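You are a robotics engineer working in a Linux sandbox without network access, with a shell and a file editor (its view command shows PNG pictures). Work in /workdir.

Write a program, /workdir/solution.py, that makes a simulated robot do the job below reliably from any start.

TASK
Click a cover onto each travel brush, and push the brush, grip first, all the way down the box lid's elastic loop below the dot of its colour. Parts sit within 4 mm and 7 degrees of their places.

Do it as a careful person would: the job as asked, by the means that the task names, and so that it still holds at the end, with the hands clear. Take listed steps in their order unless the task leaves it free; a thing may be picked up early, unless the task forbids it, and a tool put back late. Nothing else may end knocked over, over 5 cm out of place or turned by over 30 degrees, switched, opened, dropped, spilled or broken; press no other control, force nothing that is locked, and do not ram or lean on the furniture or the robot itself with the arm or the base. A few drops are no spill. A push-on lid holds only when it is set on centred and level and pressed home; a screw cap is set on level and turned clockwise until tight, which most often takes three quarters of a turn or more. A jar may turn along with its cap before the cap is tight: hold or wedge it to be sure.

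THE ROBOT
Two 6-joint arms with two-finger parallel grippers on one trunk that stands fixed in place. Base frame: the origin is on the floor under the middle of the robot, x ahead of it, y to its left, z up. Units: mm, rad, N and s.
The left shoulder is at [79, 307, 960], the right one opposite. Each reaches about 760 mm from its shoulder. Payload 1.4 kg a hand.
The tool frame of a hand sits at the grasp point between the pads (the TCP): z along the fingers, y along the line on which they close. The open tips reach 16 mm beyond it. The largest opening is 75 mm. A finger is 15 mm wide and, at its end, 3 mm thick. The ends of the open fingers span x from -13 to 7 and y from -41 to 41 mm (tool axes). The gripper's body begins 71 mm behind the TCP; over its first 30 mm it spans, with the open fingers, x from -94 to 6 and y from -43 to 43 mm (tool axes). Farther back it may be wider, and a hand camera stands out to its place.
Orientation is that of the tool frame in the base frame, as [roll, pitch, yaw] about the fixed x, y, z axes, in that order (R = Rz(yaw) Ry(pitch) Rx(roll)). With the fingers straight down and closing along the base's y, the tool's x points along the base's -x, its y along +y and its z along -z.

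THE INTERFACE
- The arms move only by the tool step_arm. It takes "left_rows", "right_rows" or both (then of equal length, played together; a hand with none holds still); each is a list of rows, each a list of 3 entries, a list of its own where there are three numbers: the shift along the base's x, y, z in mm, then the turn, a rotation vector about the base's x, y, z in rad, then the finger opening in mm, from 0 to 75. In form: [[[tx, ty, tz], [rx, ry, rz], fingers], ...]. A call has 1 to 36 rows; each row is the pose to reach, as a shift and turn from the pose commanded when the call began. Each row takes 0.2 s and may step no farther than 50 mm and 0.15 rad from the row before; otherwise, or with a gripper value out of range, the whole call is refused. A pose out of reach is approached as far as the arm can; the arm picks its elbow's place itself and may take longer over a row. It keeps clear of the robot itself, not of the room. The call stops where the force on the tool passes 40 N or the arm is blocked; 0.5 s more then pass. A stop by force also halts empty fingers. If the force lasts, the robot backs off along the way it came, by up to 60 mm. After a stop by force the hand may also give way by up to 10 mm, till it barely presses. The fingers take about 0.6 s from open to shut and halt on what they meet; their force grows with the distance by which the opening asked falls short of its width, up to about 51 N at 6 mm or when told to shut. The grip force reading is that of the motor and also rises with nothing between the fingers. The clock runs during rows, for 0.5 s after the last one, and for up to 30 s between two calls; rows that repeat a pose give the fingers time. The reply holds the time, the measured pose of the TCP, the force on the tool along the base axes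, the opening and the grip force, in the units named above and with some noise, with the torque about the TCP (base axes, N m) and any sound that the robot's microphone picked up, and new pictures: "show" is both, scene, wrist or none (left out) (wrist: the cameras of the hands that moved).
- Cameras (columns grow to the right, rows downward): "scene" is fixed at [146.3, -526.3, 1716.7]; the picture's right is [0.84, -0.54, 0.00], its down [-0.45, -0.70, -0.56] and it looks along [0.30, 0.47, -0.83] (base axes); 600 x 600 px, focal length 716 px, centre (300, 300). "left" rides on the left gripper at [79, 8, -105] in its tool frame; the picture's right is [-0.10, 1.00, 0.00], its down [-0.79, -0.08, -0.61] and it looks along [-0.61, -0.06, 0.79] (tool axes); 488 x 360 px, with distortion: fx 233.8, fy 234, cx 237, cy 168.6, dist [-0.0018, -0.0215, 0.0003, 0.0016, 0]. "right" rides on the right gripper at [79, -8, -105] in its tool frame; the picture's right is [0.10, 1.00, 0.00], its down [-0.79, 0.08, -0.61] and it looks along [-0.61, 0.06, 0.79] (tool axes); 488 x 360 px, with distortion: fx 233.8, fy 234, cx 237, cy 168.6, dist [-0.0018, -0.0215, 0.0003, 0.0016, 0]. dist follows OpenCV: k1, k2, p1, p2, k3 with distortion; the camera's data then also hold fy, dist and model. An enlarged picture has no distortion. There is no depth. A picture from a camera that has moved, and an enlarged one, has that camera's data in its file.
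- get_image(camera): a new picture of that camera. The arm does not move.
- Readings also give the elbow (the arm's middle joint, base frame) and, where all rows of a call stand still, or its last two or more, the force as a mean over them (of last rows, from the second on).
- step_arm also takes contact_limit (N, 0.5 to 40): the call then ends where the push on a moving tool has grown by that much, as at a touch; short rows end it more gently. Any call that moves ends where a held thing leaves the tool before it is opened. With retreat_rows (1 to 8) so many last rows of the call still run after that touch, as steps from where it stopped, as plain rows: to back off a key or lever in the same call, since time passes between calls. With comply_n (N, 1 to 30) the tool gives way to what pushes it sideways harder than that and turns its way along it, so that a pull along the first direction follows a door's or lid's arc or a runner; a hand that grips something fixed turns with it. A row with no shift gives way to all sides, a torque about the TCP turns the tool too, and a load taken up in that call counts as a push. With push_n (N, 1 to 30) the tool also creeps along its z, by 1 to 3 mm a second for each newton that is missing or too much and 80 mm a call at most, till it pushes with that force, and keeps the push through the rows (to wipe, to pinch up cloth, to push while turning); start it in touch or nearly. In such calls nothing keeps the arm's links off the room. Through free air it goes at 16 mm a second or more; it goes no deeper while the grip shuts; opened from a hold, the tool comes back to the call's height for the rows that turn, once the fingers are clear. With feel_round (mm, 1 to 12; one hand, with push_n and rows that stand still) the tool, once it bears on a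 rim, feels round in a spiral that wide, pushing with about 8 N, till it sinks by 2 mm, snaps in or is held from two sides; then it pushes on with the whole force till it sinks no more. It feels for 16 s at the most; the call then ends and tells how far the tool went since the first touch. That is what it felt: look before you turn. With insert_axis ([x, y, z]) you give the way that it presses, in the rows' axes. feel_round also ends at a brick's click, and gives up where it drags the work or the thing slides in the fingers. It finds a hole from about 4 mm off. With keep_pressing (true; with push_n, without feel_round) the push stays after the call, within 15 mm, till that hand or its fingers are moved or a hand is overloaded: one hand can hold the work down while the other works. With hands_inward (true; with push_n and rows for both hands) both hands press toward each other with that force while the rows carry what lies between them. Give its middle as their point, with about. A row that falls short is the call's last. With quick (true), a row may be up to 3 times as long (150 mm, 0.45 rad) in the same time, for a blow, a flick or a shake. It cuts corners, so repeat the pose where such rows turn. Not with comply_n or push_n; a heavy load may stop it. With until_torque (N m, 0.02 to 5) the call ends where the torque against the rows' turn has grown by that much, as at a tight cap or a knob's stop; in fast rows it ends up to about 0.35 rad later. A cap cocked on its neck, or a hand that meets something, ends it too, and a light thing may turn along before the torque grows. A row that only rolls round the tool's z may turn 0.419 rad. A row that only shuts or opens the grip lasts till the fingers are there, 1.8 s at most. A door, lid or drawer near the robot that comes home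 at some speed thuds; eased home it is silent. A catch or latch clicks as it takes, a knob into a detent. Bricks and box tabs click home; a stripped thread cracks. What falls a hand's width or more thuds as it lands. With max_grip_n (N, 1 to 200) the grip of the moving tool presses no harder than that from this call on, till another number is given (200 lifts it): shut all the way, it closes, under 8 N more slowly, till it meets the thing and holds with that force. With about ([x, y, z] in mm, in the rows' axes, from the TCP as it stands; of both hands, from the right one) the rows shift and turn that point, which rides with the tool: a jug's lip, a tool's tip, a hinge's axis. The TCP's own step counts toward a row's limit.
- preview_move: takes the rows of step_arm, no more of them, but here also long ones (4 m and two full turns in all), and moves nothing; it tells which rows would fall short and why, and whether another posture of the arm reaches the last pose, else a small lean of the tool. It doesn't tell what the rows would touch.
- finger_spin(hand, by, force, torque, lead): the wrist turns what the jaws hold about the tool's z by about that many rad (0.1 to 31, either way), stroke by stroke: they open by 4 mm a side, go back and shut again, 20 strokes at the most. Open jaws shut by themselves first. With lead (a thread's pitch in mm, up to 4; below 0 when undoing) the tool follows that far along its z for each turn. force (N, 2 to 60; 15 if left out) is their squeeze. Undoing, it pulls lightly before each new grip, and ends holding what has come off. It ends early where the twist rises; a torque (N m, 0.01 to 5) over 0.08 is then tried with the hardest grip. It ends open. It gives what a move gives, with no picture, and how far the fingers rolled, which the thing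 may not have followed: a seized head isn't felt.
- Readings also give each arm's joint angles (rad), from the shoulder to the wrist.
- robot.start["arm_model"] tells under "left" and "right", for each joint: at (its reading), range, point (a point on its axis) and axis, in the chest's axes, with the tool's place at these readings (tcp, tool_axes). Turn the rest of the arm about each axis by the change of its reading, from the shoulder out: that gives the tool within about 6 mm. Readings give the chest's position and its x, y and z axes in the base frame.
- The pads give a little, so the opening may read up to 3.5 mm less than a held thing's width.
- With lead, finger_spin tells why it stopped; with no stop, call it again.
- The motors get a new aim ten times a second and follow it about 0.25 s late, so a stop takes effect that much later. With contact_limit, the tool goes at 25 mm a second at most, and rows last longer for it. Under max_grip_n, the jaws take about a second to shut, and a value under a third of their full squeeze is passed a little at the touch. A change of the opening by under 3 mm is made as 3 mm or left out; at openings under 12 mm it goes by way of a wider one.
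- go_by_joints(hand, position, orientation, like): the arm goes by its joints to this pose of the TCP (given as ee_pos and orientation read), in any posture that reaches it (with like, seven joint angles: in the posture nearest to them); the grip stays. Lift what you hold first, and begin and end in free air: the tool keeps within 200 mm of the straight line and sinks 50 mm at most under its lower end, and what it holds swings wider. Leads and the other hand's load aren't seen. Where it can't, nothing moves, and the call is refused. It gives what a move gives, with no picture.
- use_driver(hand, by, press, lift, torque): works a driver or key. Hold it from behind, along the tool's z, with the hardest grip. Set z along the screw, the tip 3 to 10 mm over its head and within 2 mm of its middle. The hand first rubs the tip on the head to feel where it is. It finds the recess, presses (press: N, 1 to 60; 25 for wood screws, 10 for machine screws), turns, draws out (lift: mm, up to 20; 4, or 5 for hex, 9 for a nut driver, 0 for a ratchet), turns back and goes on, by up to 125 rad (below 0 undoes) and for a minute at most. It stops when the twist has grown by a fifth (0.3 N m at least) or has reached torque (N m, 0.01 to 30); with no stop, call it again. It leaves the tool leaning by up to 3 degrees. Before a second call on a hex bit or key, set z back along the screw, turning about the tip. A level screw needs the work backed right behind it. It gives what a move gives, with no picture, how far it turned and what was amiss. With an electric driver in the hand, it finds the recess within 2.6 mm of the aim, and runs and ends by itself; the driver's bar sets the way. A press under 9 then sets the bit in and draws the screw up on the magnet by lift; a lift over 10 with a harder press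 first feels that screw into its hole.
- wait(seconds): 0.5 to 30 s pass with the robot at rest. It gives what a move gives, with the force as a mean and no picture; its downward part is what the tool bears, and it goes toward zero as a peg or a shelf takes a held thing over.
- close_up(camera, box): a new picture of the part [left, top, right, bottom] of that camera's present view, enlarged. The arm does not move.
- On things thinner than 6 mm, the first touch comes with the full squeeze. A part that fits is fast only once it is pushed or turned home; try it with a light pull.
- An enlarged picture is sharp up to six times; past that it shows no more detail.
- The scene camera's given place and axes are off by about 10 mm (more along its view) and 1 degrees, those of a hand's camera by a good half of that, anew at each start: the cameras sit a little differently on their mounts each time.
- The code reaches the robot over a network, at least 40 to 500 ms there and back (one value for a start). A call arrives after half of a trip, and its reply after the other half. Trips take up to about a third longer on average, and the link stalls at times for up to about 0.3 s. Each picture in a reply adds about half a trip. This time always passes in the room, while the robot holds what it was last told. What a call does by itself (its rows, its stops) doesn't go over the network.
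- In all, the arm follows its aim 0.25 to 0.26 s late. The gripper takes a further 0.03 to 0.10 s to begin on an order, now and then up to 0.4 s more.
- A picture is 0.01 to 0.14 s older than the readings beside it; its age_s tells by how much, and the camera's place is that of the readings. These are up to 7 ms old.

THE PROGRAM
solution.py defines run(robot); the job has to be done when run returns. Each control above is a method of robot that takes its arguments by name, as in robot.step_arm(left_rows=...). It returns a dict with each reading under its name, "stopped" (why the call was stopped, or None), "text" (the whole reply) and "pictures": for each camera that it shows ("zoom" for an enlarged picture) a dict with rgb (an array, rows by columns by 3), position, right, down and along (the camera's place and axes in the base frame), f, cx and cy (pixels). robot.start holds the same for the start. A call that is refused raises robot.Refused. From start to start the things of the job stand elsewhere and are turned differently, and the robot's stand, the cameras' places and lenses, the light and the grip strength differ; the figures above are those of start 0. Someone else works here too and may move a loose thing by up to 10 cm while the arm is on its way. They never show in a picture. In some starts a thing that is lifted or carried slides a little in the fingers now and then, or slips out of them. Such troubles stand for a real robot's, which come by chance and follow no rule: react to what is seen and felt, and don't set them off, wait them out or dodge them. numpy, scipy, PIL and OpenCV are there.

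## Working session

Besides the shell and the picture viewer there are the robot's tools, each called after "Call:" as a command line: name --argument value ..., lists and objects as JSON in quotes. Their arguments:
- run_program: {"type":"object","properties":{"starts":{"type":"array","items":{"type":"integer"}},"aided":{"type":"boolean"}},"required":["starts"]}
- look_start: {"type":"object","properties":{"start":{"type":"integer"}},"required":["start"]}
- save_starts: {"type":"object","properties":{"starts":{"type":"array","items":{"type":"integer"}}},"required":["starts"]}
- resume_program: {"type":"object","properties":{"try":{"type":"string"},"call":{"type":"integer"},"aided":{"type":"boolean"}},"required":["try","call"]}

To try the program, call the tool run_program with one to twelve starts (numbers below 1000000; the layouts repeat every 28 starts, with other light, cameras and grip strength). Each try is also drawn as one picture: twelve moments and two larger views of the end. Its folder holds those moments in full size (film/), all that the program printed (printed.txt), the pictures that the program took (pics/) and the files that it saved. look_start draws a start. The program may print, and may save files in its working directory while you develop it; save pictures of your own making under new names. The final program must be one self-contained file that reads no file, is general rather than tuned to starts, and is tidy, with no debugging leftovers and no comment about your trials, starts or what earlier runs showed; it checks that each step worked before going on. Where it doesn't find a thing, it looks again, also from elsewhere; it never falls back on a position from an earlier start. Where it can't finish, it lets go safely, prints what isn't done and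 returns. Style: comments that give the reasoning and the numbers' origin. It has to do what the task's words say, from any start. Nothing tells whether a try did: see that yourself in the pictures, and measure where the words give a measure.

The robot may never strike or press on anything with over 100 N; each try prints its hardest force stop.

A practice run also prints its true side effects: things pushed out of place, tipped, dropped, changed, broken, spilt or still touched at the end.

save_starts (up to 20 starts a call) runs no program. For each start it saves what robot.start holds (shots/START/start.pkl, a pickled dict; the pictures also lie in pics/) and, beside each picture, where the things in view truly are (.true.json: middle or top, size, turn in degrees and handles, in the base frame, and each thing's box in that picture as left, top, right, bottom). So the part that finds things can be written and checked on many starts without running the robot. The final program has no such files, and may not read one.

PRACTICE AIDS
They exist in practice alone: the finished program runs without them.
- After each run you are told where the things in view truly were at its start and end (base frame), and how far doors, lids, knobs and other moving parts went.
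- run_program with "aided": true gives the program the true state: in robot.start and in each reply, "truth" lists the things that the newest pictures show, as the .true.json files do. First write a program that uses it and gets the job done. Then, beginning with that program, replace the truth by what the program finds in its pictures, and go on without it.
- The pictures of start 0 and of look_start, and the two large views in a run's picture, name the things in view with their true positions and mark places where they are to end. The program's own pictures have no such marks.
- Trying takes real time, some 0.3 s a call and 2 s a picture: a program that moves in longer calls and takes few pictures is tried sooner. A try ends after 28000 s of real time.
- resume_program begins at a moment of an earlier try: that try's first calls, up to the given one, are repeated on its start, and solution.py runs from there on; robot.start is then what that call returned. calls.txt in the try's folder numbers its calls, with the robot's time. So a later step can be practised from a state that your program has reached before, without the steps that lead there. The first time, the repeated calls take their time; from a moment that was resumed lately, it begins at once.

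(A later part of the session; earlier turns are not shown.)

```bash
cd /workdir; cat src/3_things.py src/4_arm.py
```

```text
# ---------------------------------------------------------------- The things
# All sizes were measured in enlarged pictures, against the hand's known travel.
# Stand and peg block have their origin on the table, z up and their row of four along y.
# The lid has x from the hinge to the dots, y to the left and z out of its open face.
# A part has z along its axis and its origin where the cover's mouth meets the brush's grip.

PITCH, LOOP_PITCH = 40.0, 34.0
RADIUS, COVER, GRIP = 5.85, 80.0, 44.0
MOUTH = {'pegs': 18.0, 'stand': 56.0}  # height of a seated cover's mouth over the table
TOP = {'pegs': 17.2, 'stand': 34.0}  # height of the block
HINGE = 40.0  # its height over the table
FLOOR, WALL = -13.4, 8.1  # the lid's lining (z) and the inside of its lower wall (x)
LOOP_END, LOOP_MOUTH, DOT = 28.0, 42.1, 164.5  # along the lid's x
COVER_PROFILE = [(0, RADIUS), (76.5, RADIUS), (COVER, 4.0)]
GRIP_PROFILE = [(-GRIP, 3.6), (-35.8, RADIUS), (0, RADIUS)]
ENDS = {'cover': (0.0, COVER), 'covered': (-GRIP, COVER), 'brush': (-GRIP, 54.0)}
TIP = np.array([0.0, 0.0, 13.2])  # the end of the pads in the tool frame
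PLATFORM = (-400, -450, 0), (165, 450, 868)  # the robot's own stand, two corners


def place(k, pitch=PITCH):
    return Y * (k - 1.5) * pitch


def axis_points(kind, n=2):
    return np.outer(np.linspace(*ENDS[kind], n), Z)


def brush_profile(size):
    """The brushes differ in their tufts; size runs from 0 to 3."""
    neck, tuft = 2.4 + 0.3 * size, 20 + 2 * size
    hair = [(28 + h * tuft, r * neck) for h, r in ((0, 1), (0.22, 1.14), (0.45, 0.93), (1, 0.03))]
    return GRIP_PROFILE + [(0.1, 4.6), (6, 4.6), (8, 4.0), (12, 4.0)] + hair


def cut(profile, low):
    """The profile from this height up."""
    h, r = np.array(profile).T
    return [(x, np.interp(x, h, r)) for x in [max(low, h[0]), *h[1:][h[1:] > low]]]


def draw_fingers(sketch, gap):
    for k in (-1, 1):
        y = k * gap / 2
        sketch.path([(6, y, 13.2), (-4.75, y, 13.2), (-19.2, y, -2.8)], step=1)
        sketch.line((6, y + k * 3.36, 11.7), (6, y + k * 6.42, -5.8), step=1)
        sketch.line((6, y + k * 0.8, 14), (6, y + k * 2.2, 14), step=0.3)


def draw_lid(sketch):
    half, near, far, rim = 88.0, -0.6, 218.6, 8.7
    sketch.path([(near, -half, 0), (far, -half, 0), (far, half, 0), (near, half, 0)], 'rim', 8)
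    x0, x1, y = near + rim, far - rim, half - rim
    sketch.path([(x0, -y, 0), (x1, -y, 0), (x1, y, 0), (x0, y, 0), (x0, -y, 0)], 'rim', 8)
    sketch.solid((near, -half, -24), (x0, half, 0))
    sketch.solid((near, -half, -24), (far, -y, 0))
    sketch.solid((near, y, -24), (far, half, 0))
    for k in range(4):
        at = place(k, LOOP_PITCH)
        sketch.arc(at + [DOT, 0, FLOOR], X, Y, 6.35, 'dot', n=16)
        at = at - 9.5 * Z
        sketch.arc(at + LOOP_MOUTH * X, Y, Z, 8.5, 'loop', 0.38 * np.pi, 8)
        sketch.arc(at + LOOP_END * X, Y, Z, 8.2, 'loop', 0.3 * np.pi, 6)
        side = unit(np.cross(X, sketch.eye - at))
        for s in (-8.2, 8.2):
            sketch.line(at + 29 * X + s * side, at + 38 * X + s * side, 'loop', 2.5)


def draw_part(sketch, kind, low=-GRIP, size=1.5, at=np.zeros(3), step=1.5):
    """A cover, a brush or a covered brush, as far as it shows above the height `low`."""
    if kind == 'brush':
        sketch.rod(at, cut(brush_profile(size), low), 'brush', step=step)
        seams = [(0, 4.6), (28, 2.4 + 0.3 * size)]  # the two ends of the ferrule
    else:
        mouth = [(0, RADIUS, -1)] if kind == 'cover' else []
        sketch.rod(at, COVER_PROFILE, 'cover', mouth + [(COVER, 4.0, 1)], step)
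        seams = [(0, RADIUS)] if kind == 'covered' else []
    if kind == 'covered':
        sketch.rod(at, cut(GRIP_PROFILE, low), 'grip', [(-GRIP, 3.6, -1)] if low <= -GRIP else [], step)
    side = unit(np.cross(Z, sketch.eye - at))
    for h, r in seams:
        sketch.arc(at + h * Z, side, np.cross(side, Z), r, 'seam', 0.3 * np.pi, round(2.5 * r / step))


def draw_block(sketch, name, holds):
    """The peg block with its covers, or the stand. Of a brush only the grip is drawn: a brush
    may lean in its hole, and its whole length would then pull the fit askew."""
    if name == 'pegs':
        sketch.block(34.8, 84.7, 0, TOP[name])
    else:
        sketch.block(34.9, 85.1, 0, 11.4)
        sketch.block(21.9, 85.0, 11.4, TOP[name])
    for k, kind in enumerate(holds):
        at = place(k) + MOUTH[name] * Z
        if kind == 'cover':
            draw_part(sketch, kind, at=at, step=3.0)
        elif kind:
            sketch.rod(at, cut(GRIP_PROFILE, TOP[name] - MOUTH[name]), 'grip')
        elif name == 'stand':
            sketch.arc(place(k) + TOP[name] * Z, X, Y, 6.5, 'hole')


def boxes(name, holds):
    """Boxes, each by two corners in the thing's frame, that hold the thing and what is in it."""
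    if name == 'tray':  # its frame lies on the table under the hinge
        ends = [((x, -88, 0), (x + 9, 88, HINGE)) for x in (-220, -148.5, -9)]
        return ends + [((-220, y, 0), (0, y + 9, HINGE)) for y in (-88, 79)] + [((-220, -88, 0), (0, 88, 6))]
    if name == 'lid':
        rim = [((x, -88, -24), (x + 9, 88, 0)) for x in (-1, 210)] + [((0, y, -24), (219, y + 9, 0)) for y in (-88, 79)]
        rows = [(LOOP_END, LOOP_MOUTH, 8.2, k) for k in range(4)]
        rows += [(WALL, WALL + GRIP + COVER, RADIUS, k) for k in range(4) if holds[k]]
        return rim + [((0, -88, -24), (219, 88, FLOOR))] + [
            (place(k, LOOP_PITCH) + [x0, -r, FLOOR], place(k, LOOP_PITCH) + [x1, r, -1]) for x0, x1, r, k in rows]
    block = [((-35, -85, 0), (35, 85, TOP[name] if name == 'pegs' else 11.4)), ((-22, -85, 0), (22, 85, TOP[name]))]
    bare = 39.0 if name == 'pegs' else 0.0  # an empty peg's top
    return block + [(place(k) + [-5.5, -5.5, 0], place(k) + [5.5, 5.5, MOUTH[name] + ENDS[kind][1] if kind else bare])
                    for k, kind in enumerate(holds)]


def distance_to(points, corners):
    """The least distance from the points to any of the boxes, below zero inside one."""
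    low, high = np.moveaxis(np.array(corners, float), 1, 0)
    out = np.maximum(low - points[:, None], points[:, None] - high)
    return (norm(np.maximum(out, 0)) + np.minimum(out.max(-1), 0)).min()


# Cross sections of a finger: z, x of its back edge, thickness. Its front edge runs straight at x = 6.5.
FINGER = np.array([(14.2, -5, 3.4), (-6, -23, 6.7), (-25, -55, 17), (-44, -75, 27), (-64, -90, 27)])


def finger_section(z, y, side):
    back, thick = (np.interp(-z, -FINGER[:, 0], FINGER[:, i]) for i in (1, 2))
    return grid(np.linspace(6.5, back, 2 + int(-back / 12)), (side * y, side * (y + thick)), [z])


def hand_bodies(gap):
    """Convex bodies that hold the hand, in its tool frame."""
    return [grid((-94, 7), (-75, 75), (-62, -100))] + [
        np.r_[finger_section(z0, gap / 2, side), finger_section(z1, gap / 2, side)]
        for side in (-1, 1) for z0, z1 in zip(FINGER[:, 0], FINGER[1:, 0])]


def hand_points(gap, camera):
    """Points over the hand, no farther apart than a part is thick, and round its camera."""
    fingers = [finger_section(z, gap / 2, side) for side in (-1, 1) for z in np.linspace(14.2, -64, 11)]
    body = grid(np.linspace(-94, 6, 6), np.linspace(-45, 45, 7), (-71, -110))
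    stick = grid(np.linspace(6, camera[0], 6), (-10, 10), [-105])
    return np.concatenate(fingers + [body, stick, camera + grid(*[(-16, 0, 16)] * 3)])


# ---------------------------------------------------------------- The arms

class Estimate:
    """One Kalman filter for all that is only roughly known: how each arm's readings err and
    where the things stand. Each sight of a thing from a hand improves both."""

    def __init__(self):
        self.x, self.cov, self.slices = np.zeros(0), np.zeros((0, 0)), {}

    def add(self, name, mean, deviation):
        n = len(self.x)
        self.slices[name] = slice(n, n + len(deviation))
        self.x = np.r_[self.x, np.zeros(len(deviation))]
        self.cov = np.pad(self.cov, (0, len(deviation)))
        self.reset(name, mean, deviation)

    def __getitem__(self, name):
        return self.x[self.slices[name]]

    def reset(self, name, mean, deviation):
        self.fade(name, 0.0, deviation)
        self.x[self.slices[name]] = mean

    def fade(self, name, keep, fresh):
        """Keep this share of a quantity and add a fresh, unknown part."""
        s = self.slices[name]
        self.x[s] *= keep
        self.cov[s] *= keep
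        self.cov[:, s] *= keep
        self.cov[s, s] += np.diag(np.square(fresh))

    def slope(self, miss):
        x, at, columns = self.x, miss(), []
        for step in np.eye(len(x)) * 1e-5:
            self.x = x + step
            columns.append((at - miss()) / 1e-5)
        self.x = x
        return at, np.array(columns).T

    def update(self, miss, noise, limit):
        """miss() gives seen minus expected. A sight more than limit deviations off is left out."""
        x0 = self.x.copy()
        for first in (True, False):
            r, H = self.slope(miss)
            r = r + H @ (self.x - x0)
            S = np.linalg.inv(H @ self.cov @ H.T + noise)
            if first and r @ S @ r > limit ** 2:
                return False
            gain = self.cov @ H.T @ S
            self.x = x0 + gain @ r
        keep = np.eye(len(x0)) - gain @ H
        self.cov = keep @ self.cov @ keep.T + gain @ noise @ gain.T
        return True


class Arm:
    """One arm. Poses given to it and by it are true ones, as far as the filter knows them;
    q are the angles of its links, on the scale of the readings."""
    USED = [0, 1, 3, 4, 5, 6]  # of the seven readings, the third belongs to no joint
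    # These three were measured by moving each joint to and fro, free and against a load.
    STIFFNESS = np.array([80, 80, 80, 10, 10, 10.0]) * 1000  # N mm / rad
    PLAY = np.array([3.2, 1.15, 0.4, 0.0, 2.2, 0.8]) / 1000  # backlash to either side
    JERK = np.array([1.0, 2.5, 2.5, 1.5, 1.5, 1.5]) / 1000  # scatter of a step from rest
    WOBBLE = np.r_[[0.8] * 3, [0.004] * 3]  # what offsets and sag leave unexplained of the tool's pose

    def __init__(self, rig, hand):
        self.rig, self.hand, self.est = rig, hand, rig.est
        start = rig.robot.start
        model, chest = start['arm_model'][hand], np.array(start['chest position'])
        self.zero, self.range, points, axes = (np.array(model[key])[self.USED] for key in ('at', 'range', 'point', 'axis'))
        self.points, self.axes = points + chest, unit(axes)
        self.tool = Pose(model['tcp'] + chest, Rotation.from_matrix(np.transpose(model['tool_axes'])).as_matrix())
        self.q = np.array(start[hand + '_joint angles'])[self.USED]
        self.read(start)
        self.command, self.opening, self.seen_from = self.motors, 75, self.reading
        self.extra = np.zeros((2, 6))  # friction beyond the usual, going up and going down
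        self.load = self.seat = None  # the kind of part held, and its frame in the tool frame
        self.retreat = None
        picture = start['pictures'][hand]
        axes = Rotation.from_matrix(np.c_[picture['right'], picture['down'], picture['along']]).as_matrix()
        self.mount = self.reading.inv() * Pose(picture['position'], axes)
        self.lens = picture['f'], np.array([picture['cx'], picture['cy']]), np.array(picture['rgb'].shape[1::-1])
        # Offsets of about 2 degrees in each joint make up the 2 to 6 degrees stated for the tool.
        self.est.add(hand + ' zero', 0, [0.035] * 5 + [0.05])
        self.est.add(hand + ' sag', [0.004, 0.017, 0.005], [0.004, 0.006, 0.005])
        self.est.add(hand + ' mount', 0, [0.005] * 3)
        self.est.add(hand + ' wobble', 0, self.WOBBLE)

    @property
    def other(self):
        return self.rig.left if self is self.rig.right else self.rig.right

    @property
    def empty(self):
        return self.gap < 7  # a part is 11.7 thick, and the pads give by 3.5 at most

    def read(self, reply):
        get = lambda key: np.array(reply[f'{self.hand}_{key}'], float)
        self.reading = Pose(get('ee_pos'), Rotation.from_euler('xyz', get('orientation')).as_matrix())
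        self.motors = self.angles(self.reading, get('joint angles')[self.USED])[0]
        self.q = np.clip(self.q, self.motors - self.PLAY, self.motors + self.PLAY)
        self.gap = float(get('finger_gap'))

    def chain(self, q):
        """The tool's pose and Jacobian at these joint angles."""
        R, t, points, axes = np.eye(3), np.zeros(3), [], []
        for angle, point, axis in zip(q - self.zero, self.points, self.axes):
            points.append(R @ point + t)
            axes.append(R @ axis)
            R = R @ rv(axis * angle)
            t = points[-1] - R @ point
        pose = Pose(t, R) * self.tool
        return pose, np.r_[np.cross(axes, pose.p - points).T, np.transpose(axes)]

    def angles(self, pose, q, margin=0.0):
        """Damped least squares from q; also gives what is missing (mm, with 1 rad as 200 mm)."""
        w = np.array([1, 1, 1, 200, 200, 200.0])
        for _ in range(60):
            at, J = self.chain(q)
            miss, J = pose.minus(at) * w, J * w[:, None]
            step = np.linalg.solve(J.T @ J + 30 * np.eye(6), J.T @ miss)
            last, q = q, np.clip(q + step / max(1, abs(step).max() / 0.4), *(self.range + [margin, -margin]).T)
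            if norm(q - last) < 1e-5:
                break
        return q, norm(miss)

    def bias(self, q):
        """True minus read angles: fixed offsets, and sag by the hand's lever (per 500 mm)."""
        levers = self.chain(q)[1][2, 1:4] / 500
        return self.est[self.hand + ' zero'] - np.r_[0, self.est[self.hand + ' sag'] * levers, 0, 0]

    def wobble(self):
        d = self.est[self.hand + ' wobble']
        return Pose(d[:3], rv(d[3:]))

    def pose(self, q=None):
        q = self.q if q is None else q
        return self.chain(q + self.bias(q))[0] * self.wobble()

    def part(self):
        """The frame of the part that the hand holds."""
        return self.pose() * self.seat

    def camera(self, q=None):
        return self.pose(q) * self.mount.moved(np.r_[0, 0, 0, self.est[self.hand + ' mount']], TIP)

    def solve(self, pose, q=None, margin=0.06):
        """The angles at which the tool truly has this pose, and by how much it falls short."""
        q = self.q if q is None else q
        true, miss = self.angles(pose * self.wobble().inv(), q + self.bias(q), margin)
        return true - self.bias(true - self.bias(true)), miss

    def reaches(self, poses):
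        """With room in each joint for friction and for what later sights may correct."""
        return all(self.solve(pose, margin=0.14)[1] < 1 for pose in poses)

    def heading(self, point):
        d = point - self.points[0]
        return np.degrees(np.arctan2(d[1], d[0]))

    def band(self, q):
        """How far each joint trails its command; the shoulder's friction grows with the reach."""
        radius = norm((self.chain(q)[0].p - self.points[0])[:2])
        return np.array([8, 0.052 * radius, 17, 23, 20, 15]) / 1000 + self.PLAY

    def lead(self, q, sign):
        return sign * (self.band(q) + np.where(sign > 0, self.extra[0], self.extra[1]))

    def learn(self, sign, before):
        """Take in how far the joints that have just moved trail their commands."""
        trailed = np.clip((self.command - self.q) * sign - self.band(self.q), -0.015, 0.015)
        for j in np.nonzero((self.q - before) * sign > 0.002)[0]:
            k = int(sign[j] < 0)
            self.extra[k, j] += 0.4 * (trailed[j] - self.extra[k, j])

    def strain(self, q, force):
        """By how much the command must lie beyond q to press with this force."""
        return self.chain(q)[1][:3].T @ force / self.STIFFNESS

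    def send(self, commands, **options):
        """Play joint commands as rows, adding rows to stay well within 50 mm and 0.15 rad a row."""
        path, last = [], self.command
        for q in np.clip(commands, *(self.range + [0.005, -0.005]).T):
            d = self.chain(q)[0].minus(self.chain(last)[0])
            n = int(np.ceil(max(0.1, norm(d[:3]) / 36, norm(d[3:]) / 0.11, abs(q - last).max() / 0.12)))
            path += [last + (q - last) * (i + 1) / n for i in range(n)]
            last = q
        begin = self.chain(self.command)[0]
        steps = [self.chain(q)[0].minus(begin) for q in path[:36]]
        rows = [[d[:3].tolist(), d[3:].tolist(), float(self.opening)] for d in steps]
        reply = self.rig.call('step_arm', **{self.hand + '_rows': rows}, **options)
        self.command = path[:36][-1]
        if reply['stopped'] or 'out of reach' in reply['text']:
            self.resync(reply)
        if reply['stopped']:
            raise Trouble(f"the {self.hand} arm was stopped: {reply['stopped']}")
        return self.send(path[36:], **options) if path[36:] else reply

    def resync(self, reply):
        """Rows count from the robot's own aim, which a stop leaves unknown. Going by joints to
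        where the arm already is sets the aim there without moving."""
        self.command = self.motors
        position, orientation, like = (reply[f'{self.hand}_{key}'] for key in ('ee_pos', 'orientation', 'joint angles'))
        try:
            self.rig.call('go_by_joints', hand=self.hand, position=position, orientation=orientation, like=like)
        except self.rig.robot.Refused:
            pass

    def follow(self, path, **options):
        """Go through joint angles, each joint's command leading by its friction."""
        commands, last, lead, sign, turned = [], self.q, self.command - self.q, np.zeros(6), self.q
        for q in path:
            moving = np.clip(abs(q - last) / 0.004, 0, 1)
            lead = lead * (1 - moving) + moving * self.lead(q, np.sign(q - last))
            turned = np.where(np.sign(q - last) == sign, turned, last)
            commands.append(q + lead)
            sign, last = np.sign(q - last), q
        self.q = np.where(abs(turned - last) > 0.015, turned, self.q)  # the side on which the play ends up
        reply = self.send(commands + commands[-1:] * 2, **options)
        self.learn(sign, turned)
        return reply

    def line(self, goal, step=20.0, **options):
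        """Go straight to a pose, by step mm a row."""
        begin, path = self.pose(), [self.q]
        d = goal.minus(begin)
        n = int(np.ceil(max(0.1, norm(d[:3]) / step, norm(d[3:]) / 0.08)))
        for i in range(n):
            q, miss = self.solve(begin.toward(goal, (i + 1) / n), path[-1])
            path.append(q)
        if miss > 3:
            raise Trouble(f'the {self.hand} arm cannot reach')
        return self.follow(path[1:], **options)

    def swing(self, corners):
        """Go through these joint angles, easing in and out of each leg."""
        path, last = [], self.q
        for q in corners:
            n = int(np.ceil(abs(q - last).max() / 0.07)) + 2
            path += [last + (q - last) * s for s in (1 - np.cos(np.linspace(0, np.pi, n + 1)[1:])) / 2]
            last = q
        return self.follow(path)

    def settle(self, goal, at=(0, 0, 0), loose=(0, 0, 0), mm=0.7, degrees=1.0, rounds=10):
        """Close in on a pose against friction, till the tool point `at` is within mm of its goal.
        Shifts along and turns about the direction `loose` count for a quarter. A joint that starts
        from rest jerks, so each round moves as few joints as will do."""
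        goal, last = self.chain(self.solve(goal)[0])[0], np.zeros(6)
        W = np.kron(np.diag([1 / mm, 1 / rad(degrees)]), np.eye(3) - 0.75 * np.outer(loose, loose))
        for _ in range(rounds):
            here, J = self.chain(self.q)
            miss = W @ goal.minus(here, at)
            if max(norm(miss[:3]), norm(miss[3:])) < 1:
                return
            J[:3] += np.cross(J[3:].T, here.R @ np.array(at, float)).T
            J = W @ J
            price, choices = 0.15 * (norm(J.T) * self.JERK) ** 2 + 0.01, []
            for bits in range(1, 64):
                on, step = (bits >> np.arange(6) & 1) > 0, np.zeros(6)
                step[on] = np.linalg.lstsq(J[:, on], miss, rcond=None)[0]
                choices.append((norm(J @ step - miss) ** 2 + price @ on, bits, step))
            step = min(choices)[2]
            sign, before = np.sign(step), self.q
            anew = self.q + step + self.lead(self.q, sign) - 0.003 * sign  # rather short than past
            onward = self.command + sign * np.maximum(abs(step), 0.0015)
            self.send([np.where(sign == 0, (self.q + self.command) / 2, np.where(sign == last, onward, anew))] * 3)
            self.learn(sign, before)
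            last = sign

    def grip(self, opening):
        self.opening = opening
        return self.send([self.command] * 5)

    def frames(self, pose, points):
        """Would the camera have these points in its picture, past the robot's own stand?"""
        f, centre, size = self.lens
        camera = pose * self.mount
        q = camera.inv()(points)
        uv = centre + f * q[:, :2] / np.maximum(q[:, 2:], 1)
        rays = np.linspace(camera.p, points, 20).reshape(-1, 3)
        return np.all((uv > 0) & (uv < size)) and distance_to(rays, [PLATFORM]) > 5

    def look(self, points=None, margin=20, mask=True):
        """An undistorted picture, enlarged to these points with a margin (mm) round them."""
        f, centre, size = self.lens
        corner, extent = np.zeros(2), size
        if points is not None:
            q = self.camera().inv()(points)
            depth = np.maximum(q[:, 2:], 30)
            low, high = (np.clip(centre + pick(f * (q[:, :2] + m) / depth, 0), 0, size)
                         for pick, m in ((np.min, -margin), (np.max, margin)))
            extent = size * np.clip(((high - low) / size).max(), 1 / 6, 1)  # sharp up to six times
            corner = np.clip((low + high - extent) / 2, 0, size - extent)
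        reply = self.rig.call('close_up', camera=self.hand, box=np.r_[corner, corner + extent].tolist())
        view = View(reply['pictures']['zoom'], self.camera())
        if mask:
            view.hide(grid(*np.transpose(PLATFORM)))
            for arm in (self, self.other):
                for body in hand_bodies(arm.gap):
                    view.hide(arm.pose()(body), 4 if arm is self else 6)
        return view

    def calibrate(self):
        """Find where the camera truly sits, from the open fingertips in its picture."""
        model = lambda sketch: draw_fingers(sketch, self.gap)
        depths = [np.r_[self.mount.R[:, 2] * d, 0, 0, 0] for d in range(-20, 21, 5)]
        tips = [np.array([[6, y, 13.2], [-15, y, 2]]) for y in (-self.gap / 2, self.gap / 2)]
        for groups, margin, span in (([np.concatenate(tips)], 25, 60), (tips, 8, 10)):
            views = [self.look(self.pose()(points), margin, mask=False) for points in groups]
            for view in views:
                view.cam = self.mount
            fit = locate(views, model, Pose(), TIP, [10] * 3 + [0.008] * 3, span, depths, 8)
            if fit.score < 0.6:
                return False
            self.mount = fit.pose.inv() * self.mount
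        return True
```

```bash
cd /workdir; cat src/5_rig.py
```

```text
# ---------------------------------------------------------------- Moving among the things and seeing them

def slant(seat):
    """Angle between the fingers and a held part's lower end."""
    return np.degrees(np.arctan2(-seat.R[0, 2], -seat.R[2, 2]))


def seated(angle, height, at):
    """A part's frame in the tool frame: its point at this height lies at the tool point `at`."""
    R = aimed(angle).T
    return Pose(at - R @ (height * Z), R)


def held_at(seat):
    """The height on a held part at which the pads have it."""
    return seat.inv()(TIP / 2)[2]


def hue(colour):
    r, g, b = colour
    return np.arctan2(np.sqrt(3) * (g - b), 2 * r - g - b)


def fit_part(view, kind, pose, height, deviations, low=-GRIP):
    """Fit a part near this pose; the deviations hold for its point at this height, along its
    own axes. Leans of up to two deviations are tried, and for a bare brush each size of tuft."""
    leans = [0.04 * np.arange(-n, n + 1) for n in np.round(np.array(deviations[3:5]) / 0.02 - 0.1)]
    turns = [np.r_[0, 0, 0, pose.R @ lean] for lean in grid(*leans, [0])]
    span = min(100, 3 * max(deviations[:3]) * view.f / norm(pose(height * Z) - view.cam.p))
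    fits = [locate([view], lambda sketch: draw_part(sketch, kind, low, size), pose, height * Z,
                   spread_in(pose.R, deviations), span, turns) for size in range(4 if kind == 'brush' else 1)]
    best = max(fits, key=lambda fit: fit.score)
    best.variant = fits.index(best)
    return best


class Rig:
    """The two arms and what is known of the things before them."""
    PARK = {'left': Pose([260, 380, 1010], aimed(5, 10)), 'right': Pose([300, -320, 1010], aimed(5))}
    NAMES = {'stand': 'brush stand', 'pegs': 'peg block', 'lid': 'box'}

    def __init__(self, robot):
        self.robot, self.est = robot, Estimate()
        self.left, self.right = Arm(self, 'left'), Arm(self, 'right')
        self.est.add('table', 740, [8.0])
        self.est.add('slope', rad(35), [0.03])  # of the open lid
        for name in self.NAMES:
            self.est.add(name, 0, [50, 50, 0.3])  # x, y and turn; set when the thing is found
        self.known = set()
        self.holds = {'stand': ['brush'] * 4, 'pegs': ['cover'] * 4, 'lid': [None] * 4}

    def call(self, name, **arguments):
        reply = getattr(self.robot, name)(**arguments)
        if 'left_ee_pos' in reply:
            self.left.read(reply)
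            self.right.read(reply)
        return reply

    def arm_for(self, name):
        return self.left if name == 'stand' else self.right

    def frame(self, name):
        x, y, turn = self.est['lid' if name == 'tray' else name]
        pose = Pose([x, y, self.est['table'][0]], rv(Z * turn))
        return pose * Pose(HINGE * Z, rv(-Y * self.est['slope'][0])) if name == 'lid' else pose

    def model(self, name):
        return draw_lid if name == 'lid' else lambda sketch: draw_block(sketch, name, self.holds[name])

    def corners(self, name):
        return self.frame(name)(grid((0, 219), (-88, 88), [0]) if name == 'lid' else grid((-35, 35), (-85, 85), (0, 100)))

    def standing(self, name, k, heading, height=None):
        """The frame of a part upright at place k of a block, with its mouth at this height."""
        at = self.frame(name)(place(k) + (MOUTH[name] if height is None else height) * Z)
        return along(at, Z, ahead(heading))

    def obstacles(self):
        """The frame and the boxes of each thing that has been found."""
        names = sorted(self.known) + ['tray'] * ('lid' in self.known)
        return [(self.frame(name), boxes(name, self.holds.get(name))) for name in names]

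    def clearance(self, arm, pose, opening=None):
        """The least distance of the hand and its load from the table and all on it."""
        points = hand_points(max(arm.opening, 10) if opening is None else opening, arm.mount.p)
        if arm.load:
            points = np.r_[points, arm.seat(axis_points(arm.load, 16))]
        points = pose(points)
        # While a thing's place is unknown it may be anywhere; the lid's edge, 170 up, is the highest.
        above = points[:, 2].min() - self.est['table'][0] - (0 if len(self.known) == 3 else 170)
        platform = distance_to(points, [PLATFORM]) - 8  # the robot keeps this much off its own stand
        return min(above, platform, *(distance_to(frame.inv()(points), b) for frame, b in self.obstacles()))

    def fits(self, arm, poses, room, opening=None):
        return all(self.clearance(arm, pose, opening) >= room for pose in poses) and arm.reaches(poses)

    def travel(self, arm, goal):
        """Go to a pose directly or by the lowest arch that passes 15 mm over everything.
        Less room is allowed only close to an end that has less itself."""
        end, miss = arm.solve(goal)
        if miss > 3:
            raise Trouble(f'the {arm.hand} arm cannot reach')
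        here = arm.pose()
        ends = [(pose.p, max(0, self.clearance(arm, pose))) for pose in (here, goal)]

        def free(q):
            pose = arm.pose(q)
            return self.clearance(arm, pose) > min(15, *(room - 2 + 0.2 * norm(pose.p - p) for p, room in ends))

        for level in min(here.p[2], goal.p[2]) + np.arange(0, 276, 25):
            a, b = (arm.solve(pose + Z * (level - pose.p[2]), q)[0] if level > pose.p[2] else q
                    for pose, q in ((here, arm.q), (goal, end)))
            if level > 1050 or all(free(q) for q in np.linspace(a, b, 20)):
                break
        arm.swing([a] * (a is not arm.q) + [b] * (b is not end) + [end])

    def park(self, arm):
        if norm(arm.pose().p - self.PARK[arm.hand].p) > 30:
            self.travel(arm, self.PARK[arm.hand])

    def regard(self, arm, point, distance, side=0, steepest=20):
        """Bring the hand's camera to where it sees a point from as steeply above as the arm
        reaches. The fingers point 20 degrees lower, which keeps them out of the way."""
        self.park(arm.other)
        for farther, lean in itertools.product((1, 1.25), range(steepest, 86, 5)):
            heading = arm.heading(point) + side
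            R = aimed(lean - 20, heading)
            goal = Pose(point - farther * distance * aimed(lean, heading)[:, 2] - R @ arm.mount.p, R)
            if self.fits(arm, [goal], 20) and arm.frames(goal, [point - 40 * X]):
                return self.travel(arm, goal)
        if steepest > 0:
            return self.regard(arm, point, distance, side, steepest - 20)
        raise Trouble(f'the {arm.hand} hand cannot get a view')

    def hover(self, arm, x, y):
        """Bring the hand high over a spot, as steep as the wrist allows."""
        poses = [Pose([x, y, 1005], aimed(tilt)) for tilt in range(0, 31, 5)]
        self.travel(arm, next((pose for pose in poses if arm.reaches([pose])), poses[-1]))

    def view(self, arm, points=None, margin=20):
        """A picture in which what the hand holds is left out."""
        view = arm.look(points, margin)
        if arm.load:
            view.hide(arm.part()(grid((-8, 8), (-7, 7), np.add(ENDS[arm.load], (-2, 2)))))
        return view

    def sight(self, arm, name, wide=False):
        """Look at a thing from where the hand is and take the sight into the filter."""
        about = 90 * X if name == 'lid' else 35 * Z
        view, pose = self.view(arm, self.corners(name), 45 if wide else 12), self.frame(name)
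        ray = pose(about) - view.cam.p
        depths, turns = (np.linspace(-0.08, 0.08, 5), range(-24, 25, 4)) if wide else ((-0.03, 0, 0.03), (-3, 0, 3))
        variants = [np.r_[ray * d, Z * rad(a)] for d in depths for a in turns]
        span = min(120, (60 if wide else 30) * view.f / norm(ray))
        fit = locate([view], self.model(name), pose, about, [40, 40, 40, 0.1, 0.1, 0.3], span, variants, 8 if wide else 3)
        if fit.score < 0.66:
            return None
        # The unexplained part of the arm's error is new after about 100 mm of travel.
        far = arm.reading.minus(arm.seen_from)
        keep = np.exp(-(norm(far[:3]) + 200 * norm(far[3:])) / 100)
        self.est.fade(arm.hand + ' wobble', keep, arm.WOBBLE * np.sqrt(1.02 - keep ** 2))
        arm.seen_from = arm.reading
        self.est.fade(name, 1, [0.15, 0.15, 0.001])
        miss = lambda: fit.pose.minus(view.cam * arm.camera().inv() * self.frame(name), about)
        noise = fit.cov + np.diag([0.2] * 3 + [0.002] * 3) ** 2
        if not self.est.update(miss, noise, 6.0):  # too far off for the arm to be at fault: it was moved
            self.est.reset(name, [*fit.pose.p[:2], np.arctan2(fit.pose.R[1, 0], fit.pose.R[0, 0])], [30, 30, 0.2])
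            if not self.est.update(miss, noise, 7.0):
                return None
        return fit

    def check(self, arm, name):
        """Look at a thing again before the hand comes closer: someone may have moved it."""
        before = self.corners(name)
        fit = self.sight(arm, name) or self.sight(arm, name, wide=True)
        if not fit:
            self.known.discard(name)
        if not fit or norm(self.corners(name) - before).max() > 30:
            raise Trouble(f'the {self.NAMES[name]} is not where it was')
        return fit

    def candidates(self, view, name):
        """Places and turns at which a view from above shows a patch of wood of the thing's size."""
        cell, height = 4.0, HINGE if name == 'lid' else 20.0
        x, y = np.meshgrid(np.arange(100, 900, cell), np.arange(-600, 600, cell))
        uv = view.project(np.stack([x, y, 0 * x + self.est['table'][0] + height], -1))
        r, _, b = np.moveaxis(view.sample(view.rgb, uv).astype(float) + 4, -1, 0)
        seen, warmth = view.sees(uv), np.log(r / b)
        wood = seen * np.where(warmth > np.percentile(warmth[seen], 30) + 0.25, 1.0, -1.0)  # warmer than the table
        long, wide = (420, 176) if name == 'lid' else (70, 170)
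        i, j = np.meshgrid(*[np.arange(-60, 61) * cell] * 2)
        found = []
        for turn in rad(np.arange(-48, 49, 6)):
            u, v = i * np.cos(turn) + j * np.sin(turn), j * np.cos(turn) - i * np.sin(turn)
            out = np.maximum(abs(u) - long / 2, abs(v) - wide / 2)
            inside, ring = out < 0, (out > 6) & (out < 30)
            fill = cv2.filter2D(wood, -1, inside / inside.sum() - ring / ring.sum(), borderType=cv2.BORDER_CONSTANT)
            found += [(fill[k], x[k], y[k], turn) for k in peaks(fill, 0.3)]
        return apart(found, 70, 4)

    def find(self, name):
        """Search for a thing from above its side of the table, from several places if need be."""
        arm, y = self.arm_for(name), {'stand': 190, 'pegs': -280, 'lid': -50}[name]
        self.park(arm.other)
        arm.opening = arm.opening if arm.load else 75
        for dx, dy in ((0, 0), (-70, -70), (70, 0), (-30, 90), (0, -130)):
            self.hover(arm, 300 + dx, y + dy)
            for at in self.candidates(self.view(arm), name):
                self.est.reset(name, at, [40, 40, 0.3])
                if self.sight(arm, name, wide=True):
                    return self.known.add(name)
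        raise Trouble(f'the {self.NAMES[name]} was not found')

    def calibrate(self, arm):
        """The fingertips need a plain ground to show against, so several spots are tried."""
        for dx, dy in ((0, 0), (60, 40), (-50, -40), (100, -60), (0, 80)):
            self.hover(arm, 300 + dx, dy + (190 if arm is self.left else -280))
            if arm.calibrate():
                return
        raise Trouble(f'the {arm.hand} fingertips were not seen')

    def measure(self, arm, kind, pose, height, deviations, low=-GRIP, own=False):
        """Look for a part near this pose. own: it is the one in this hand."""
        ends, margin = pose(np.outer(np.maximum(ENDS[kind], low), Z)), 10 + 2 * max(deviations[:3])
        view = arm.look(ends, margin) if own else self.view(arm, ends, margin)
        return fit_part(view, kind, pose, height, deviations, low)

    def check_load(self, arm):
        """See how the part lies in the fingers now; it can slide and turn only in the pads' plane."""
        if arm.empty:
            raise Trouble(f'the {arm.hand} hand is empty')
        for deviations in ([1.5, 0.4, 3, 0.01, 0.03, 0.001], [5, 0.5, 9, 0.015, 0.15, 0.001]):
            fit = self.measure(arm, arm.load, arm.part(), held_at(arm.seat), deviations, own=True)
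            if fit.score > 0.6:
                seen, end, before = arm.pose().inv() * fit.pose, ENDS[arm.load][0], arm.seat
                arm.seat = seated(slant(seen), end, seen(end * Z))
                if norm(arm.seat.p - before.p) > 10 or abs(slant(arm.seat) - slant(before)) > 10:
                    raise Trouble(f'the part has slid in the {arm.hand} hand')  # the step needs planning anew
                return fit
        raise Trouble(f'the part in the {arm.hand} hand was not seen')
```

```bash
cd /workdir; cat src/6_job.py
```

```text
# ---------------------------------------------------------------- The steps of the job

OPEN = 28  # clears a part by 8 mm a side, yet the fingers pass between its neighbours
STANDING = [0.8, 0.8, 1.2, 0.04, 0.04, 0.001]  # deviations at a part's foot: hole and peg let it lean by 5 degrees
SIDE_HEIGHT = 14.0  # a side grip here ends just above the loop, and leaves the top to the other hand


def top_seat(angle):
    """The grip near the cover's top, from above and aslant, so that the camera sees its mouth."""
    return seated(angle, COVER - 20, np.array([-1, 0, 4.0]))


def side_seat(angle):
    """The grip with the very tips, which then reach barely deeper than the part itself."""
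    return seated(angle, SIDE_HEIGHT, 9.0 * Z)


class Steps(Rig):
    """Each step checks its own outcome and raises Trouble if that is not as it should be. Before a
    hand goes into a tight place, its `retreat` is set to the pose to which it can back out."""

    def __init__(self, robot):
        super().__init__(robot)
        self.hues = [None] * 4  # of the dots
        self.butts = [None] * 4  # how far up the lid the brush in each loop begins
        self.unsure = set(self.NAMES)  # things whose contents have to be looked at

    # ---- Taking stock

    def take_stock(self, name):
        """See what each of a thing's four places holds."""
        arm = self.arm_for(name)
        arm = arm.other if arm.load else arm
        arm.opening = 75  # the places then show between the fingers
        for side in (0, -15, 15):
            self.regard(arm, self.frame(name)(90 * X if name == 'lid' else 70 * Z), 280, side, 35 if name == 'lid' else 45)
            fit = self.check(arm, name)
            if (self.read_lid if name == 'lid' else self.read_block)(name, fit.view, fit.pose):
                return self.unsure.discard(name)
        raise Trouble(f'the {self.NAMES[name]} was not in full view')

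    def read_block(self, name, view, frame):
        low = TOP[name] - MOUTH[name]
        kinds = [('cover', 'cover')] if name == 'pegs' else [('covered', 'cover'), ('brush', 'brush')]
        for k in range(4):
            pose = frame * Pose(place(k) + MOUTH[name] * Z)
            if view.colour(pose(axis_points('cover', 12))) is None:
                return False
            self.holds[name][k] = next((kind for kind, tag in kinds
                                        if fit_part(view, kind, pose, low, STANDING, low).share(tag) > 0.6), None)
        return True

    def read_lid(self, name, view, frame):
        """Read the dots' colours. A loop counts as done with a covered brush of its dot's colour
        under its band, within 3 mm and 5 degrees of its place: a little less than is allowed."""
        disc = grid((-2, 0, 2), (-2, 0, 2), [FLOOR])
        for k in range(4):
            dot = view.colour(frame(place(k, LOOP_PITCH) + DOT * X + disc))
            if dot is not None and self.hues[k] is None:
                self.hues[k] = hue(dot)
        if None in self.hues:
            return False
        for k in range(4):
            home = frame * self.in_lid(k, WALL, FLOOR + RADIUS)
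            fits = [refine([view], lambda sketch: draw_part(sketch, 'covered'), home + u * frame.R[:, 0], -GRIP / 2 * Z,
                           spread_in(home.R, [0.5, 1.0, 2.0, 0.03, 0.005, 0.001]), reaches=(5, 3, 2, 2)) for u in range(0, 33, 4)]
            fit = max(fits, key=lambda f: f.hits.sum())
            band = view.colour(frame(place(k, LOOP_PITCH) + grid((32, 35, 38), (-2, 0, 2), [-1.3])))
            grip = view.colour(fit.pose(np.outer(np.arange(-9, -1), Z) + RADIUS * -X))
            if band is None or grip is None:
                return False
            self.holds[name][k] = None
            if fit.share('cover') > 0.35 and band.max() < 0.6 * grip.max():
                off = fit.pose.minus(home)
                done = norm(off[:3]) < 3 and norm(off[3:]) < rad(5) and self.loop_for(grip) == k
                self.holds[name][k], self.butts[k] = 'home' if done else 'amiss', frame.inv()(fit.pose(-GRIP * Z))[0]
        return True

    def loop_for(self, colour):
        """The loop under the dot whose hue is nearest to this colour's."""
        if colour is None:
            raise Trouble("the grip's colour was not seen")
        return int(np.argmax(np.cos(np.array(self.hues) - hue(colour))))

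    def brushes(self):
        """The bare brushes in the stand, the farthest from the right arm first."""
        far = lambda k: -norm(self.standing('stand', k, 0).p - self.right.points[0])
        return sorted((k for k in range(4) if self.holds['stand'][k] == 'brush'), key=far)

    # ---- Gripping

    def close_in(self, arm, kind, part, seat, deviations, height, low=-GRIP):
        """From close by, bring the open fingers round a part that should be at this pose, till a
        new look moves it by less than the pads' room, and grip it."""
        arm.retreat = (part * seat.inv()).back(32)
        for attempt in range(4):
            fit = self.measure(arm, kind, part, height, deviations, low)
            if fit.share('cover') < 0.45:
                raise Trouble(f'the {arm.hand} hand did not see the part that it was to take')
            miss = norm(fit.pose.minus(part, held_at(seat) * Z)[:3])
            part = along(fit.pose.p, fit.pose.R[:, 2], part.R[:, 0])
            if attempt == 3 or attempt and miss < 1.2:
                break
            if not attempt:
                arm.line(part * seat.inv(), 8)
            arm.settle(part * seat.inv(), TIP, part.R[:, 2], 0.8, 1.5)
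        arm.grip(0)
        if arm.empty:
            raise Trouble(f'the {arm.hand} hand gripped nothing')
        seen, height = arm.pose().inv() * part, held_at(seat)
        arm.load, arm.seat, arm.retreat = kind, seated(slant(seen), height, seen(height * Z) * [1, 0, 1]), None

    def approach(self, arm, kind, part, seat, distance):
        """Grip a part whose place is known only roughly, so that the first look is from well back."""
        arm.opening = OPEN
        self.travel(arm, (part * seat.inv()).back(distance))
        fit = self.measure(arm, kind, part, held_at(seat), [2.5, 2.5, 4, 0.025, 0.025, 0.001])
        if fit.share('cover') < 0.45:
            raise Trouble(f'the {arm.hand} hand did not see the part that it was to take')
        part = along(fit.pose.p, fit.pose.R[:, 2], part.R[:, 0])
        arm.line((part * seat.inv()).back(30), 10)
        self.close_in(arm, kind, part, seat, [2, 2, 4, 0.02, 0.02, 0.001], held_at(seat))

    def let_go(self, arm, shift, opening=OPEN):
        arm.load, arm.retreat = None, arm.pose() + shift
        arm.grip(opening)
        arm.line(arm.retreat, 8)
        arm.retreat = None

    def heading_for(self, arm, name, k, seat):
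        """A heading from which the hand sees and reaches the cover at place k, or None."""
        straight = arm.heading(self.standing(name, k, 0).p)
        for heading in straight + np.array([0, 10, -10, 20, -20, 30, -30, 40, -40, 50, -50]):
            part = self.standing(name, k, heading)
            goal = part * seat.inv()
            if arm.frames(goal.back(32), part(axis_points('cover'))) and self.fits(
                    arm, [goal, goal.back(32), goal + 110 * Z], 6, OPEN):
                return heading
        return None

    def take_top(self, arm, name, k, seat, heading):
        """Grip the cover that stands at place k. The first look is from above the parts' tops."""
        goal = lambda: self.standing(name, k, heading) * seat.inv()
        lookout, arm.opening = goal() * Pose([20, 0, -60]) + 30 * Z, OPEN
        if self.fits(arm, [lookout], 12) and arm.frames(lookout, [self.standing(name, k, 0, 0).p]):
            self.travel(arm, lookout)
        else:
            self.regard(arm, self.frame(name)(50 * Z), 200)
        self.check(arm, name)
        self.travel(arm, goal().back(32))
        self.check(arm, name)
        low = TOP[name] - MOUTH[name]
        self.close_in(arm, self.holds[name][k], self.standing(name, k, heading), seat, STANDING, low, low)
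        arm.load, self.holds[name][k] = 'cover', None if name == 'pegs' else 'brush'
        part, pivot = arm.part(), Pose((low - 8) * Z)
        arm.retreat = arm.pose() + 75 * Z
        if norm(part.R[:2, 2]) > rad(2):  # drawn out aslant, it would wedge and take the block along
            upright = along((part * pivot).p, Z, part.R[:, 0]) * pivot.inv() * arm.seat.inv()
            arm.line(upright, 2)
            arm.settle(upright, arm.seat(pivot.p), Z, 1.5, 1.5, 2)

    def lift(self, arm, name, begin, height):
        """Draw a part straight up, slowly for the 30 mm till it is free: the light blocks follow
        any pull aside, and may end up a few mm off."""
        arm.retreat = begin + height * Z
        self.est.fade(name, 1, [1.5, 1.5, 0.015])
        for h in (10, 20, 30):
            arm.line(begin + h * Z, 2.5)
        arm.line(arm.retreat, 10)
        arm.retreat = None

    # ---- Covering

    def within_reach(self, arm, k, seat, spare):
        heading = arm.heading(self.standing('stand', k, 0).p)
        return arm.reaches([self.standing('stand', k, heading, h) * seat.inv() + spare * ahead(heading) for h in (58, 125)])

    def fetch_cover(self):
        """Flatter fingers reach farther but see less of the brush, so steep grips come first. If
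        none of them reaches the farthest brush, a nearer one serves to pass the cover on."""
        arm, brushes, steep = self.right, self.brushes(), (30, 25, 35, 20, 40)
        plans = [(angle, brushes[:1], 25) for angle in steep]
        plans += [(angle, brushes, spare) for spare in (25, 0) for angle in (*steep, 45, 50, 55, 60)]
        self.park(self.left)
        for (angle, targets, spare), k in itertools.product(plans, (3, 2, 1, 0)):
            seat = top_seat(angle)
            if self.holds['pegs'][k] and any(self.within_reach(arm, j, seat, spare) for j in targets):
                heading = self.heading_for(arm, 'pegs', k, seat)
                if heading is not None:
                    self.take_top(arm, 'pegs', k, seat, heading)
                    self.lift(arm, 'pegs', arm.pose(), 110)
                    return self.check_load(arm)
        raise Trouble('no cover can be brought to a brush')

    def stand_off(self, arm, pose, heading, points):
        """The pose drawn back just so far that the camera has these points in view, or None.
        It also steps aside, so that the held cover does not hide them."""
        back = -ahead(heading + 15 * np.sign(arm.mount.p[1]))
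        poses = (pose + distance * back for distance in range(15, 260, 10))
        return next((p for p in poses if arm.frames(p, points) and self.fits(arm, [p], 8)), None)

    def catch_tip(self, arm, at_tip):
        """Take the cover's mouth down past the brush's tip. Elbow and wrist jerk the mouth by up to
        6 mm as they start, more than its bore allows, so this bit is done on an arc, by the shoulder
        alone. A touch deflects the hand forward, so the arc keeps just to the near side of the tip."""
        q = arm.solve(at_tip + Z)[0]
        down = -np.eye(6)[1] / arm.chain(q)[1][2, 1]  # the shoulder's turn for 1 mm
        start, end = arm.pose(q - 7 * down), arm.pose(q + 11 * down)
        arm.line(start + 6 * Z, 10)
        arm.retreat = at_tip + 18 * Z
        arm.settle(start, arm.seat.p, Z)
        left = 18.0
        for _ in range(3):
            arm.follow(arm.q + np.outer(np.linspace(0.25, 1, 4), left * down))
            left = (arm.pose().p - end.p)[2]
            if norm(arm.pose(arm.q + left * down).minus(end, arm.seat.p)[:2]) > 4:
                break
            if left < 3:
                return
            left += 2
        raise Trouble("the cover's mouth missed the brush's tip")

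    def set_cover(self, arm):
        """Lower the held cover over the farthest bare brush that this arm reaches."""
        k = next((k for spare in (15, 0) for k in self.brushes() if self.within_reach(arm, k, arm.seat, spare)), None)
        if k is None:
            raise Trouble(f'no brush is within reach of the {arm.hand} arm')
        heading = arm.heading(self.standing('stand', k, 0).p)
        slot = lambda h: self.standing('stand', k, heading, h)
        self.park(arm.other)
        lookout = self.stand_off(arm, slot(135) * arm.seat.inv(), heading, [slot(0).p - 40 * ahead(heading)])
        if lookout:
            self.travel(arm, lookout)
        else:
            self.regard(arm, self.frame('stand')(50 * Z), 230)
        self.check(arm, 'stand')
        self.check_load(arm)
        over = slot(124) * arm.seat.inv()  # the longest tuft ends 110 over the table
        self.travel(arm, self.stand_off(arm, over, heading, [slot(45).p]) or over)
        self.check_load(arm)
        low = TOP['stand'] - MOUTH['stand']
        fit = self.measure(arm, 'brush', slot(MOUTH['stand']), low, np.add(STANDING, [0.7, 0.7, 0.3, 0, 0, 0]), low)
        if fit.score < 0.5:
            raise Trouble('the brush was not seen')
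        upright = lambda point: along(point, Z, ahead(heading)) * arm.seat.inv()
        self.catch_tip(arm, upright(fit.pose(brush_profile(fit.variant)[-1][0] * Z)))
        seated_pose = upright(fit.pose(low * Z) - low * Z)  # on the way down, the cover rights a leaning brush
        for above in (30, 19, 8):
            arm.line(seated_pose + above * Z, 4)
            arm.settle(seated_pose + above * Z, arm.seat.p, Z, 1.5, 2.0, 2)
            if (arm.pose().p - seated_pose.p)[2] > above + 9:  # friction alone holds the arm back by up to 5 mm
                raise Trouble('the cover did not go over the brush')
        if arm is self.left:
            arm.line(seated_pose + 2 * Z, 2)
            return self.click(k)
        self.holds['stand'][k] = 'covered'
        self.let_go(arm, -45 * arm.pose().R[:, 2])  # it slides down the last few mm by itself

    def take_cover(self):
        """The left hand takes the cover that rests on a brush, to click it there or to pass it on."""
        arm, k = self.left, self.holds['stand'].index('covered')
        self.park(self.right)
        for spare, angle in itertools.product((25, 0), (20, 25, 30, 35, 40)):
            seat = top_seat(angle)
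            if all(self.within_reach(arm, j, seat, spare) for j in [k] + self.brushes()):
                heading = self.heading_for(arm, 'stand', k, seat)
                if heading is not None:
                    self.take_top(arm, 'stand', k, seat, heading)
                    if self.brushes()[0] == k:
                        return self.click(k)
                    self.lift(arm, 'stand', arm.pose(), 72)
                    return self.identify(arm, k)
        raise Trouble('the left hand cannot get at the cover')

    def click(self, k):
        """Press the gripped cover home, harder step by step till it is heard to snap (push fits take
        up to 25 N, friction a few more). The soft arm bends by 15 mm, so it is eased before lifting."""
        arm = self.left
        rest, begin = arm.q, arm.pose()
        for force in (8, 14, 19, 24, 28, 32):
            q = arm.solve(begin + Z * (arm.pose().p[2] - begin.p[2] - 1))[0]
            if 'snap' in arm.send([q + arm.strain(q, -force * Z)] * 4)['text']:
                break
        arm.send(arm.command + np.outer((0.3, 0.6, 0.8, 1, 1), rest - arm.command))
        self.lift(arm, 'stand', begin, 120)
        self.identify(arm, k)

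    def identify(self, arm, k):
        """Did the brush come up with the cover? Only a cover that has clicked lifts it."""
        self.check_load(arm)
        if self.measure(arm, 'covered', arm.part(), 0, [0.4] * 3 + [0.004] * 3, own=True).share('grip') > 0.55:
            arm.load, self.holds['stand'][k] = 'covered', None

    # ---- Stowing

    def in_lid(self, k, u, n):
        """In the lid's frame, a brush in line with loop k, its butt at x = u and its axis at z = n."""
        return Pose(place(k, LOOP_PITCH) + [u + GRIP, 0, n], rv(Y * np.pi / 2))

    def at_loop(self, k, u, n, seat):
        return self.frame('lid') * self.in_lid(k, u, n) * seat.inv()

    def seat_for(self, k):
        """The side grip for loop k: the nearer the box, the steeper the right hand's fingers may be."""
        for seat in map(side_seat, range(90, 121, 4)):
            if self.right.reaches([self.at_loop(k, u, n, seat) for u, n in ((0, -7), (58, -7), (60, 25))]):
                return seat
        raise Trouble('the loop is out of reach')

    def loop_of(self, fit):
        return self.loop_for(fit.view.colour(fit.pose(np.outer(np.arange(-34, -4), Z))))

    def meeting(self, giver, seat):
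        """How the part is to be held out so that the other hand can take it with this seat: its frames
        as the giver and the taker face it. The spot is over the box, so nothing can fall off the table."""
        taker, at = giver.other, [np.clip(self.est['lid'][0] - 190, 330, 420), -20, 985]
        for between, tilt, heading in itertools.product((80, 100, 120, 140), (50, 70, 30, 90), (55, 30, 80, 5)):
            part = Pose(at, rv(Z * rad(heading)) @ rv(Y * rad(tilt))) * Pose(-SIDE_HEIGHT * Z)
            faced = {self.right: part, self.left: part * Pose(R=rv(-Z * rad(between)))}
            gives, takes = faced[giver] * giver.seat.inv(), faced[taker] * seat.inv()
            if self.fits(giver, [gives], 30) and self.fits(taker, [takes, takes.back(90)], 30, OPEN):
                hand, points = cKDTree(gives(hand_points(12, giver.mount.p))), hand_points(OPEN, taker.mount.p)
                room = 5 + 0.08 * norm(points)  # errors of angle count for more behind the fingers
                if all((hand.query(takes.back(d)(points))[0] > room).all() for d in (0, 30, 60)):
                    return faced[giver], faced[taker]
        raise Trouble('the hands cannot meet')

    def hand_over(self, giver, seat):
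        taker = giver.other
        given, taken = self.meeting(giver, seat)
        self.park(taker)
        self.travel(giver, given * giver.seat.inv())
        self.check_load(giver)
        self.approach(taker, giver.load, along(giver.part().p, giver.part().R[:, 2], taken.R[:, 0]), seat, 90)
        self.let_go(giver, -55 * giver.pose().R[:, 2], 34)
        self.park(giver)

    def pass_to_right(self):
        self.hand_over(self.left, self.seat_for(self.loop_of(self.check_load(self.left))))

    def push_in(self):
        """Lay the brush on the lining just above its loop, looking again at each stage."""
        arm = self.right
        k = self.loop_of(self.check_load(arm))
        if self.holds['lid'][k]:
            raise Trouble("the loop of the brush's colour is taken")
        goal = lambda u, n: self.at_loop(k, u, n, arm.seat)
        self.park(self.left)
        self.travel(arm, goal(40, 75))
        self.check(arm, 'lid')
        arm.line(goal(50, 20), 12)
        self.check_load(arm)
        self.check(arm, 'lid')
        # As low as the brush or the fingertips allow: the loop has 1 mm of room over the lining.
        level = FLOOR + max(RADIUS + 0.8, self.overhang(arm.seat) + 0.3)
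        arm.retreat = goal(50, 20)
        arm.line(goal(48, level + 3), 4)
        arm.settle(goal(47, level + 1), arm.seat(-GRIP * Z), mm=1.0)
        self.check_load(arm)
        self.check(arm, 'lid')
        arm.settle(goal(46, level), arm.seat(-GRIP * Z), mm=0.8, rounds=5)
        self.push_home(k, level, LOOP_MOUTH)

    def overhang(self, seat):
        """How far the fingertips reach past a held part's axis."""
        return seat.inv()([[6, 0, 15], [-5, 0, 15]])[:, 0].max()

    def push_home(self, k, level, begin):
        """Slide the brush down the lid, aiming on by what the last stage lagged. The last aims
        lie beyond the wall, so that the butt surely comes up against it."""
        arm, lid, lag, above = self.right, self.frame('lid'), 0.0, self.right.retreat
        for u in [u for u in (36, 28, 18) if u < begin] + [WALL, WALL - 3, WALL - 6]:
            arm.retreat = self.at_loop(k, begin + 8, level, arm.seat)
            arm.line(self.at_loop(k, u - lag, level, arm.seat), 2)
            butt = lid.inv()(arm.part()(-GRIP * Z))[0]
            if u < 30 and butt > LOOP_MOUTH - 2.5:
                arm.retreat = above
                raise Trouble('the brush did not enter the loop')
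            lag = np.clip(lag + butt - max(u, WALL), 0, 14)
        arm.send([arm.q] * 3)  # stop pushing
        self.unsure.add('lid')
        self.let_go(arm, lid.R @ [-10, 0, 55], 24)
```

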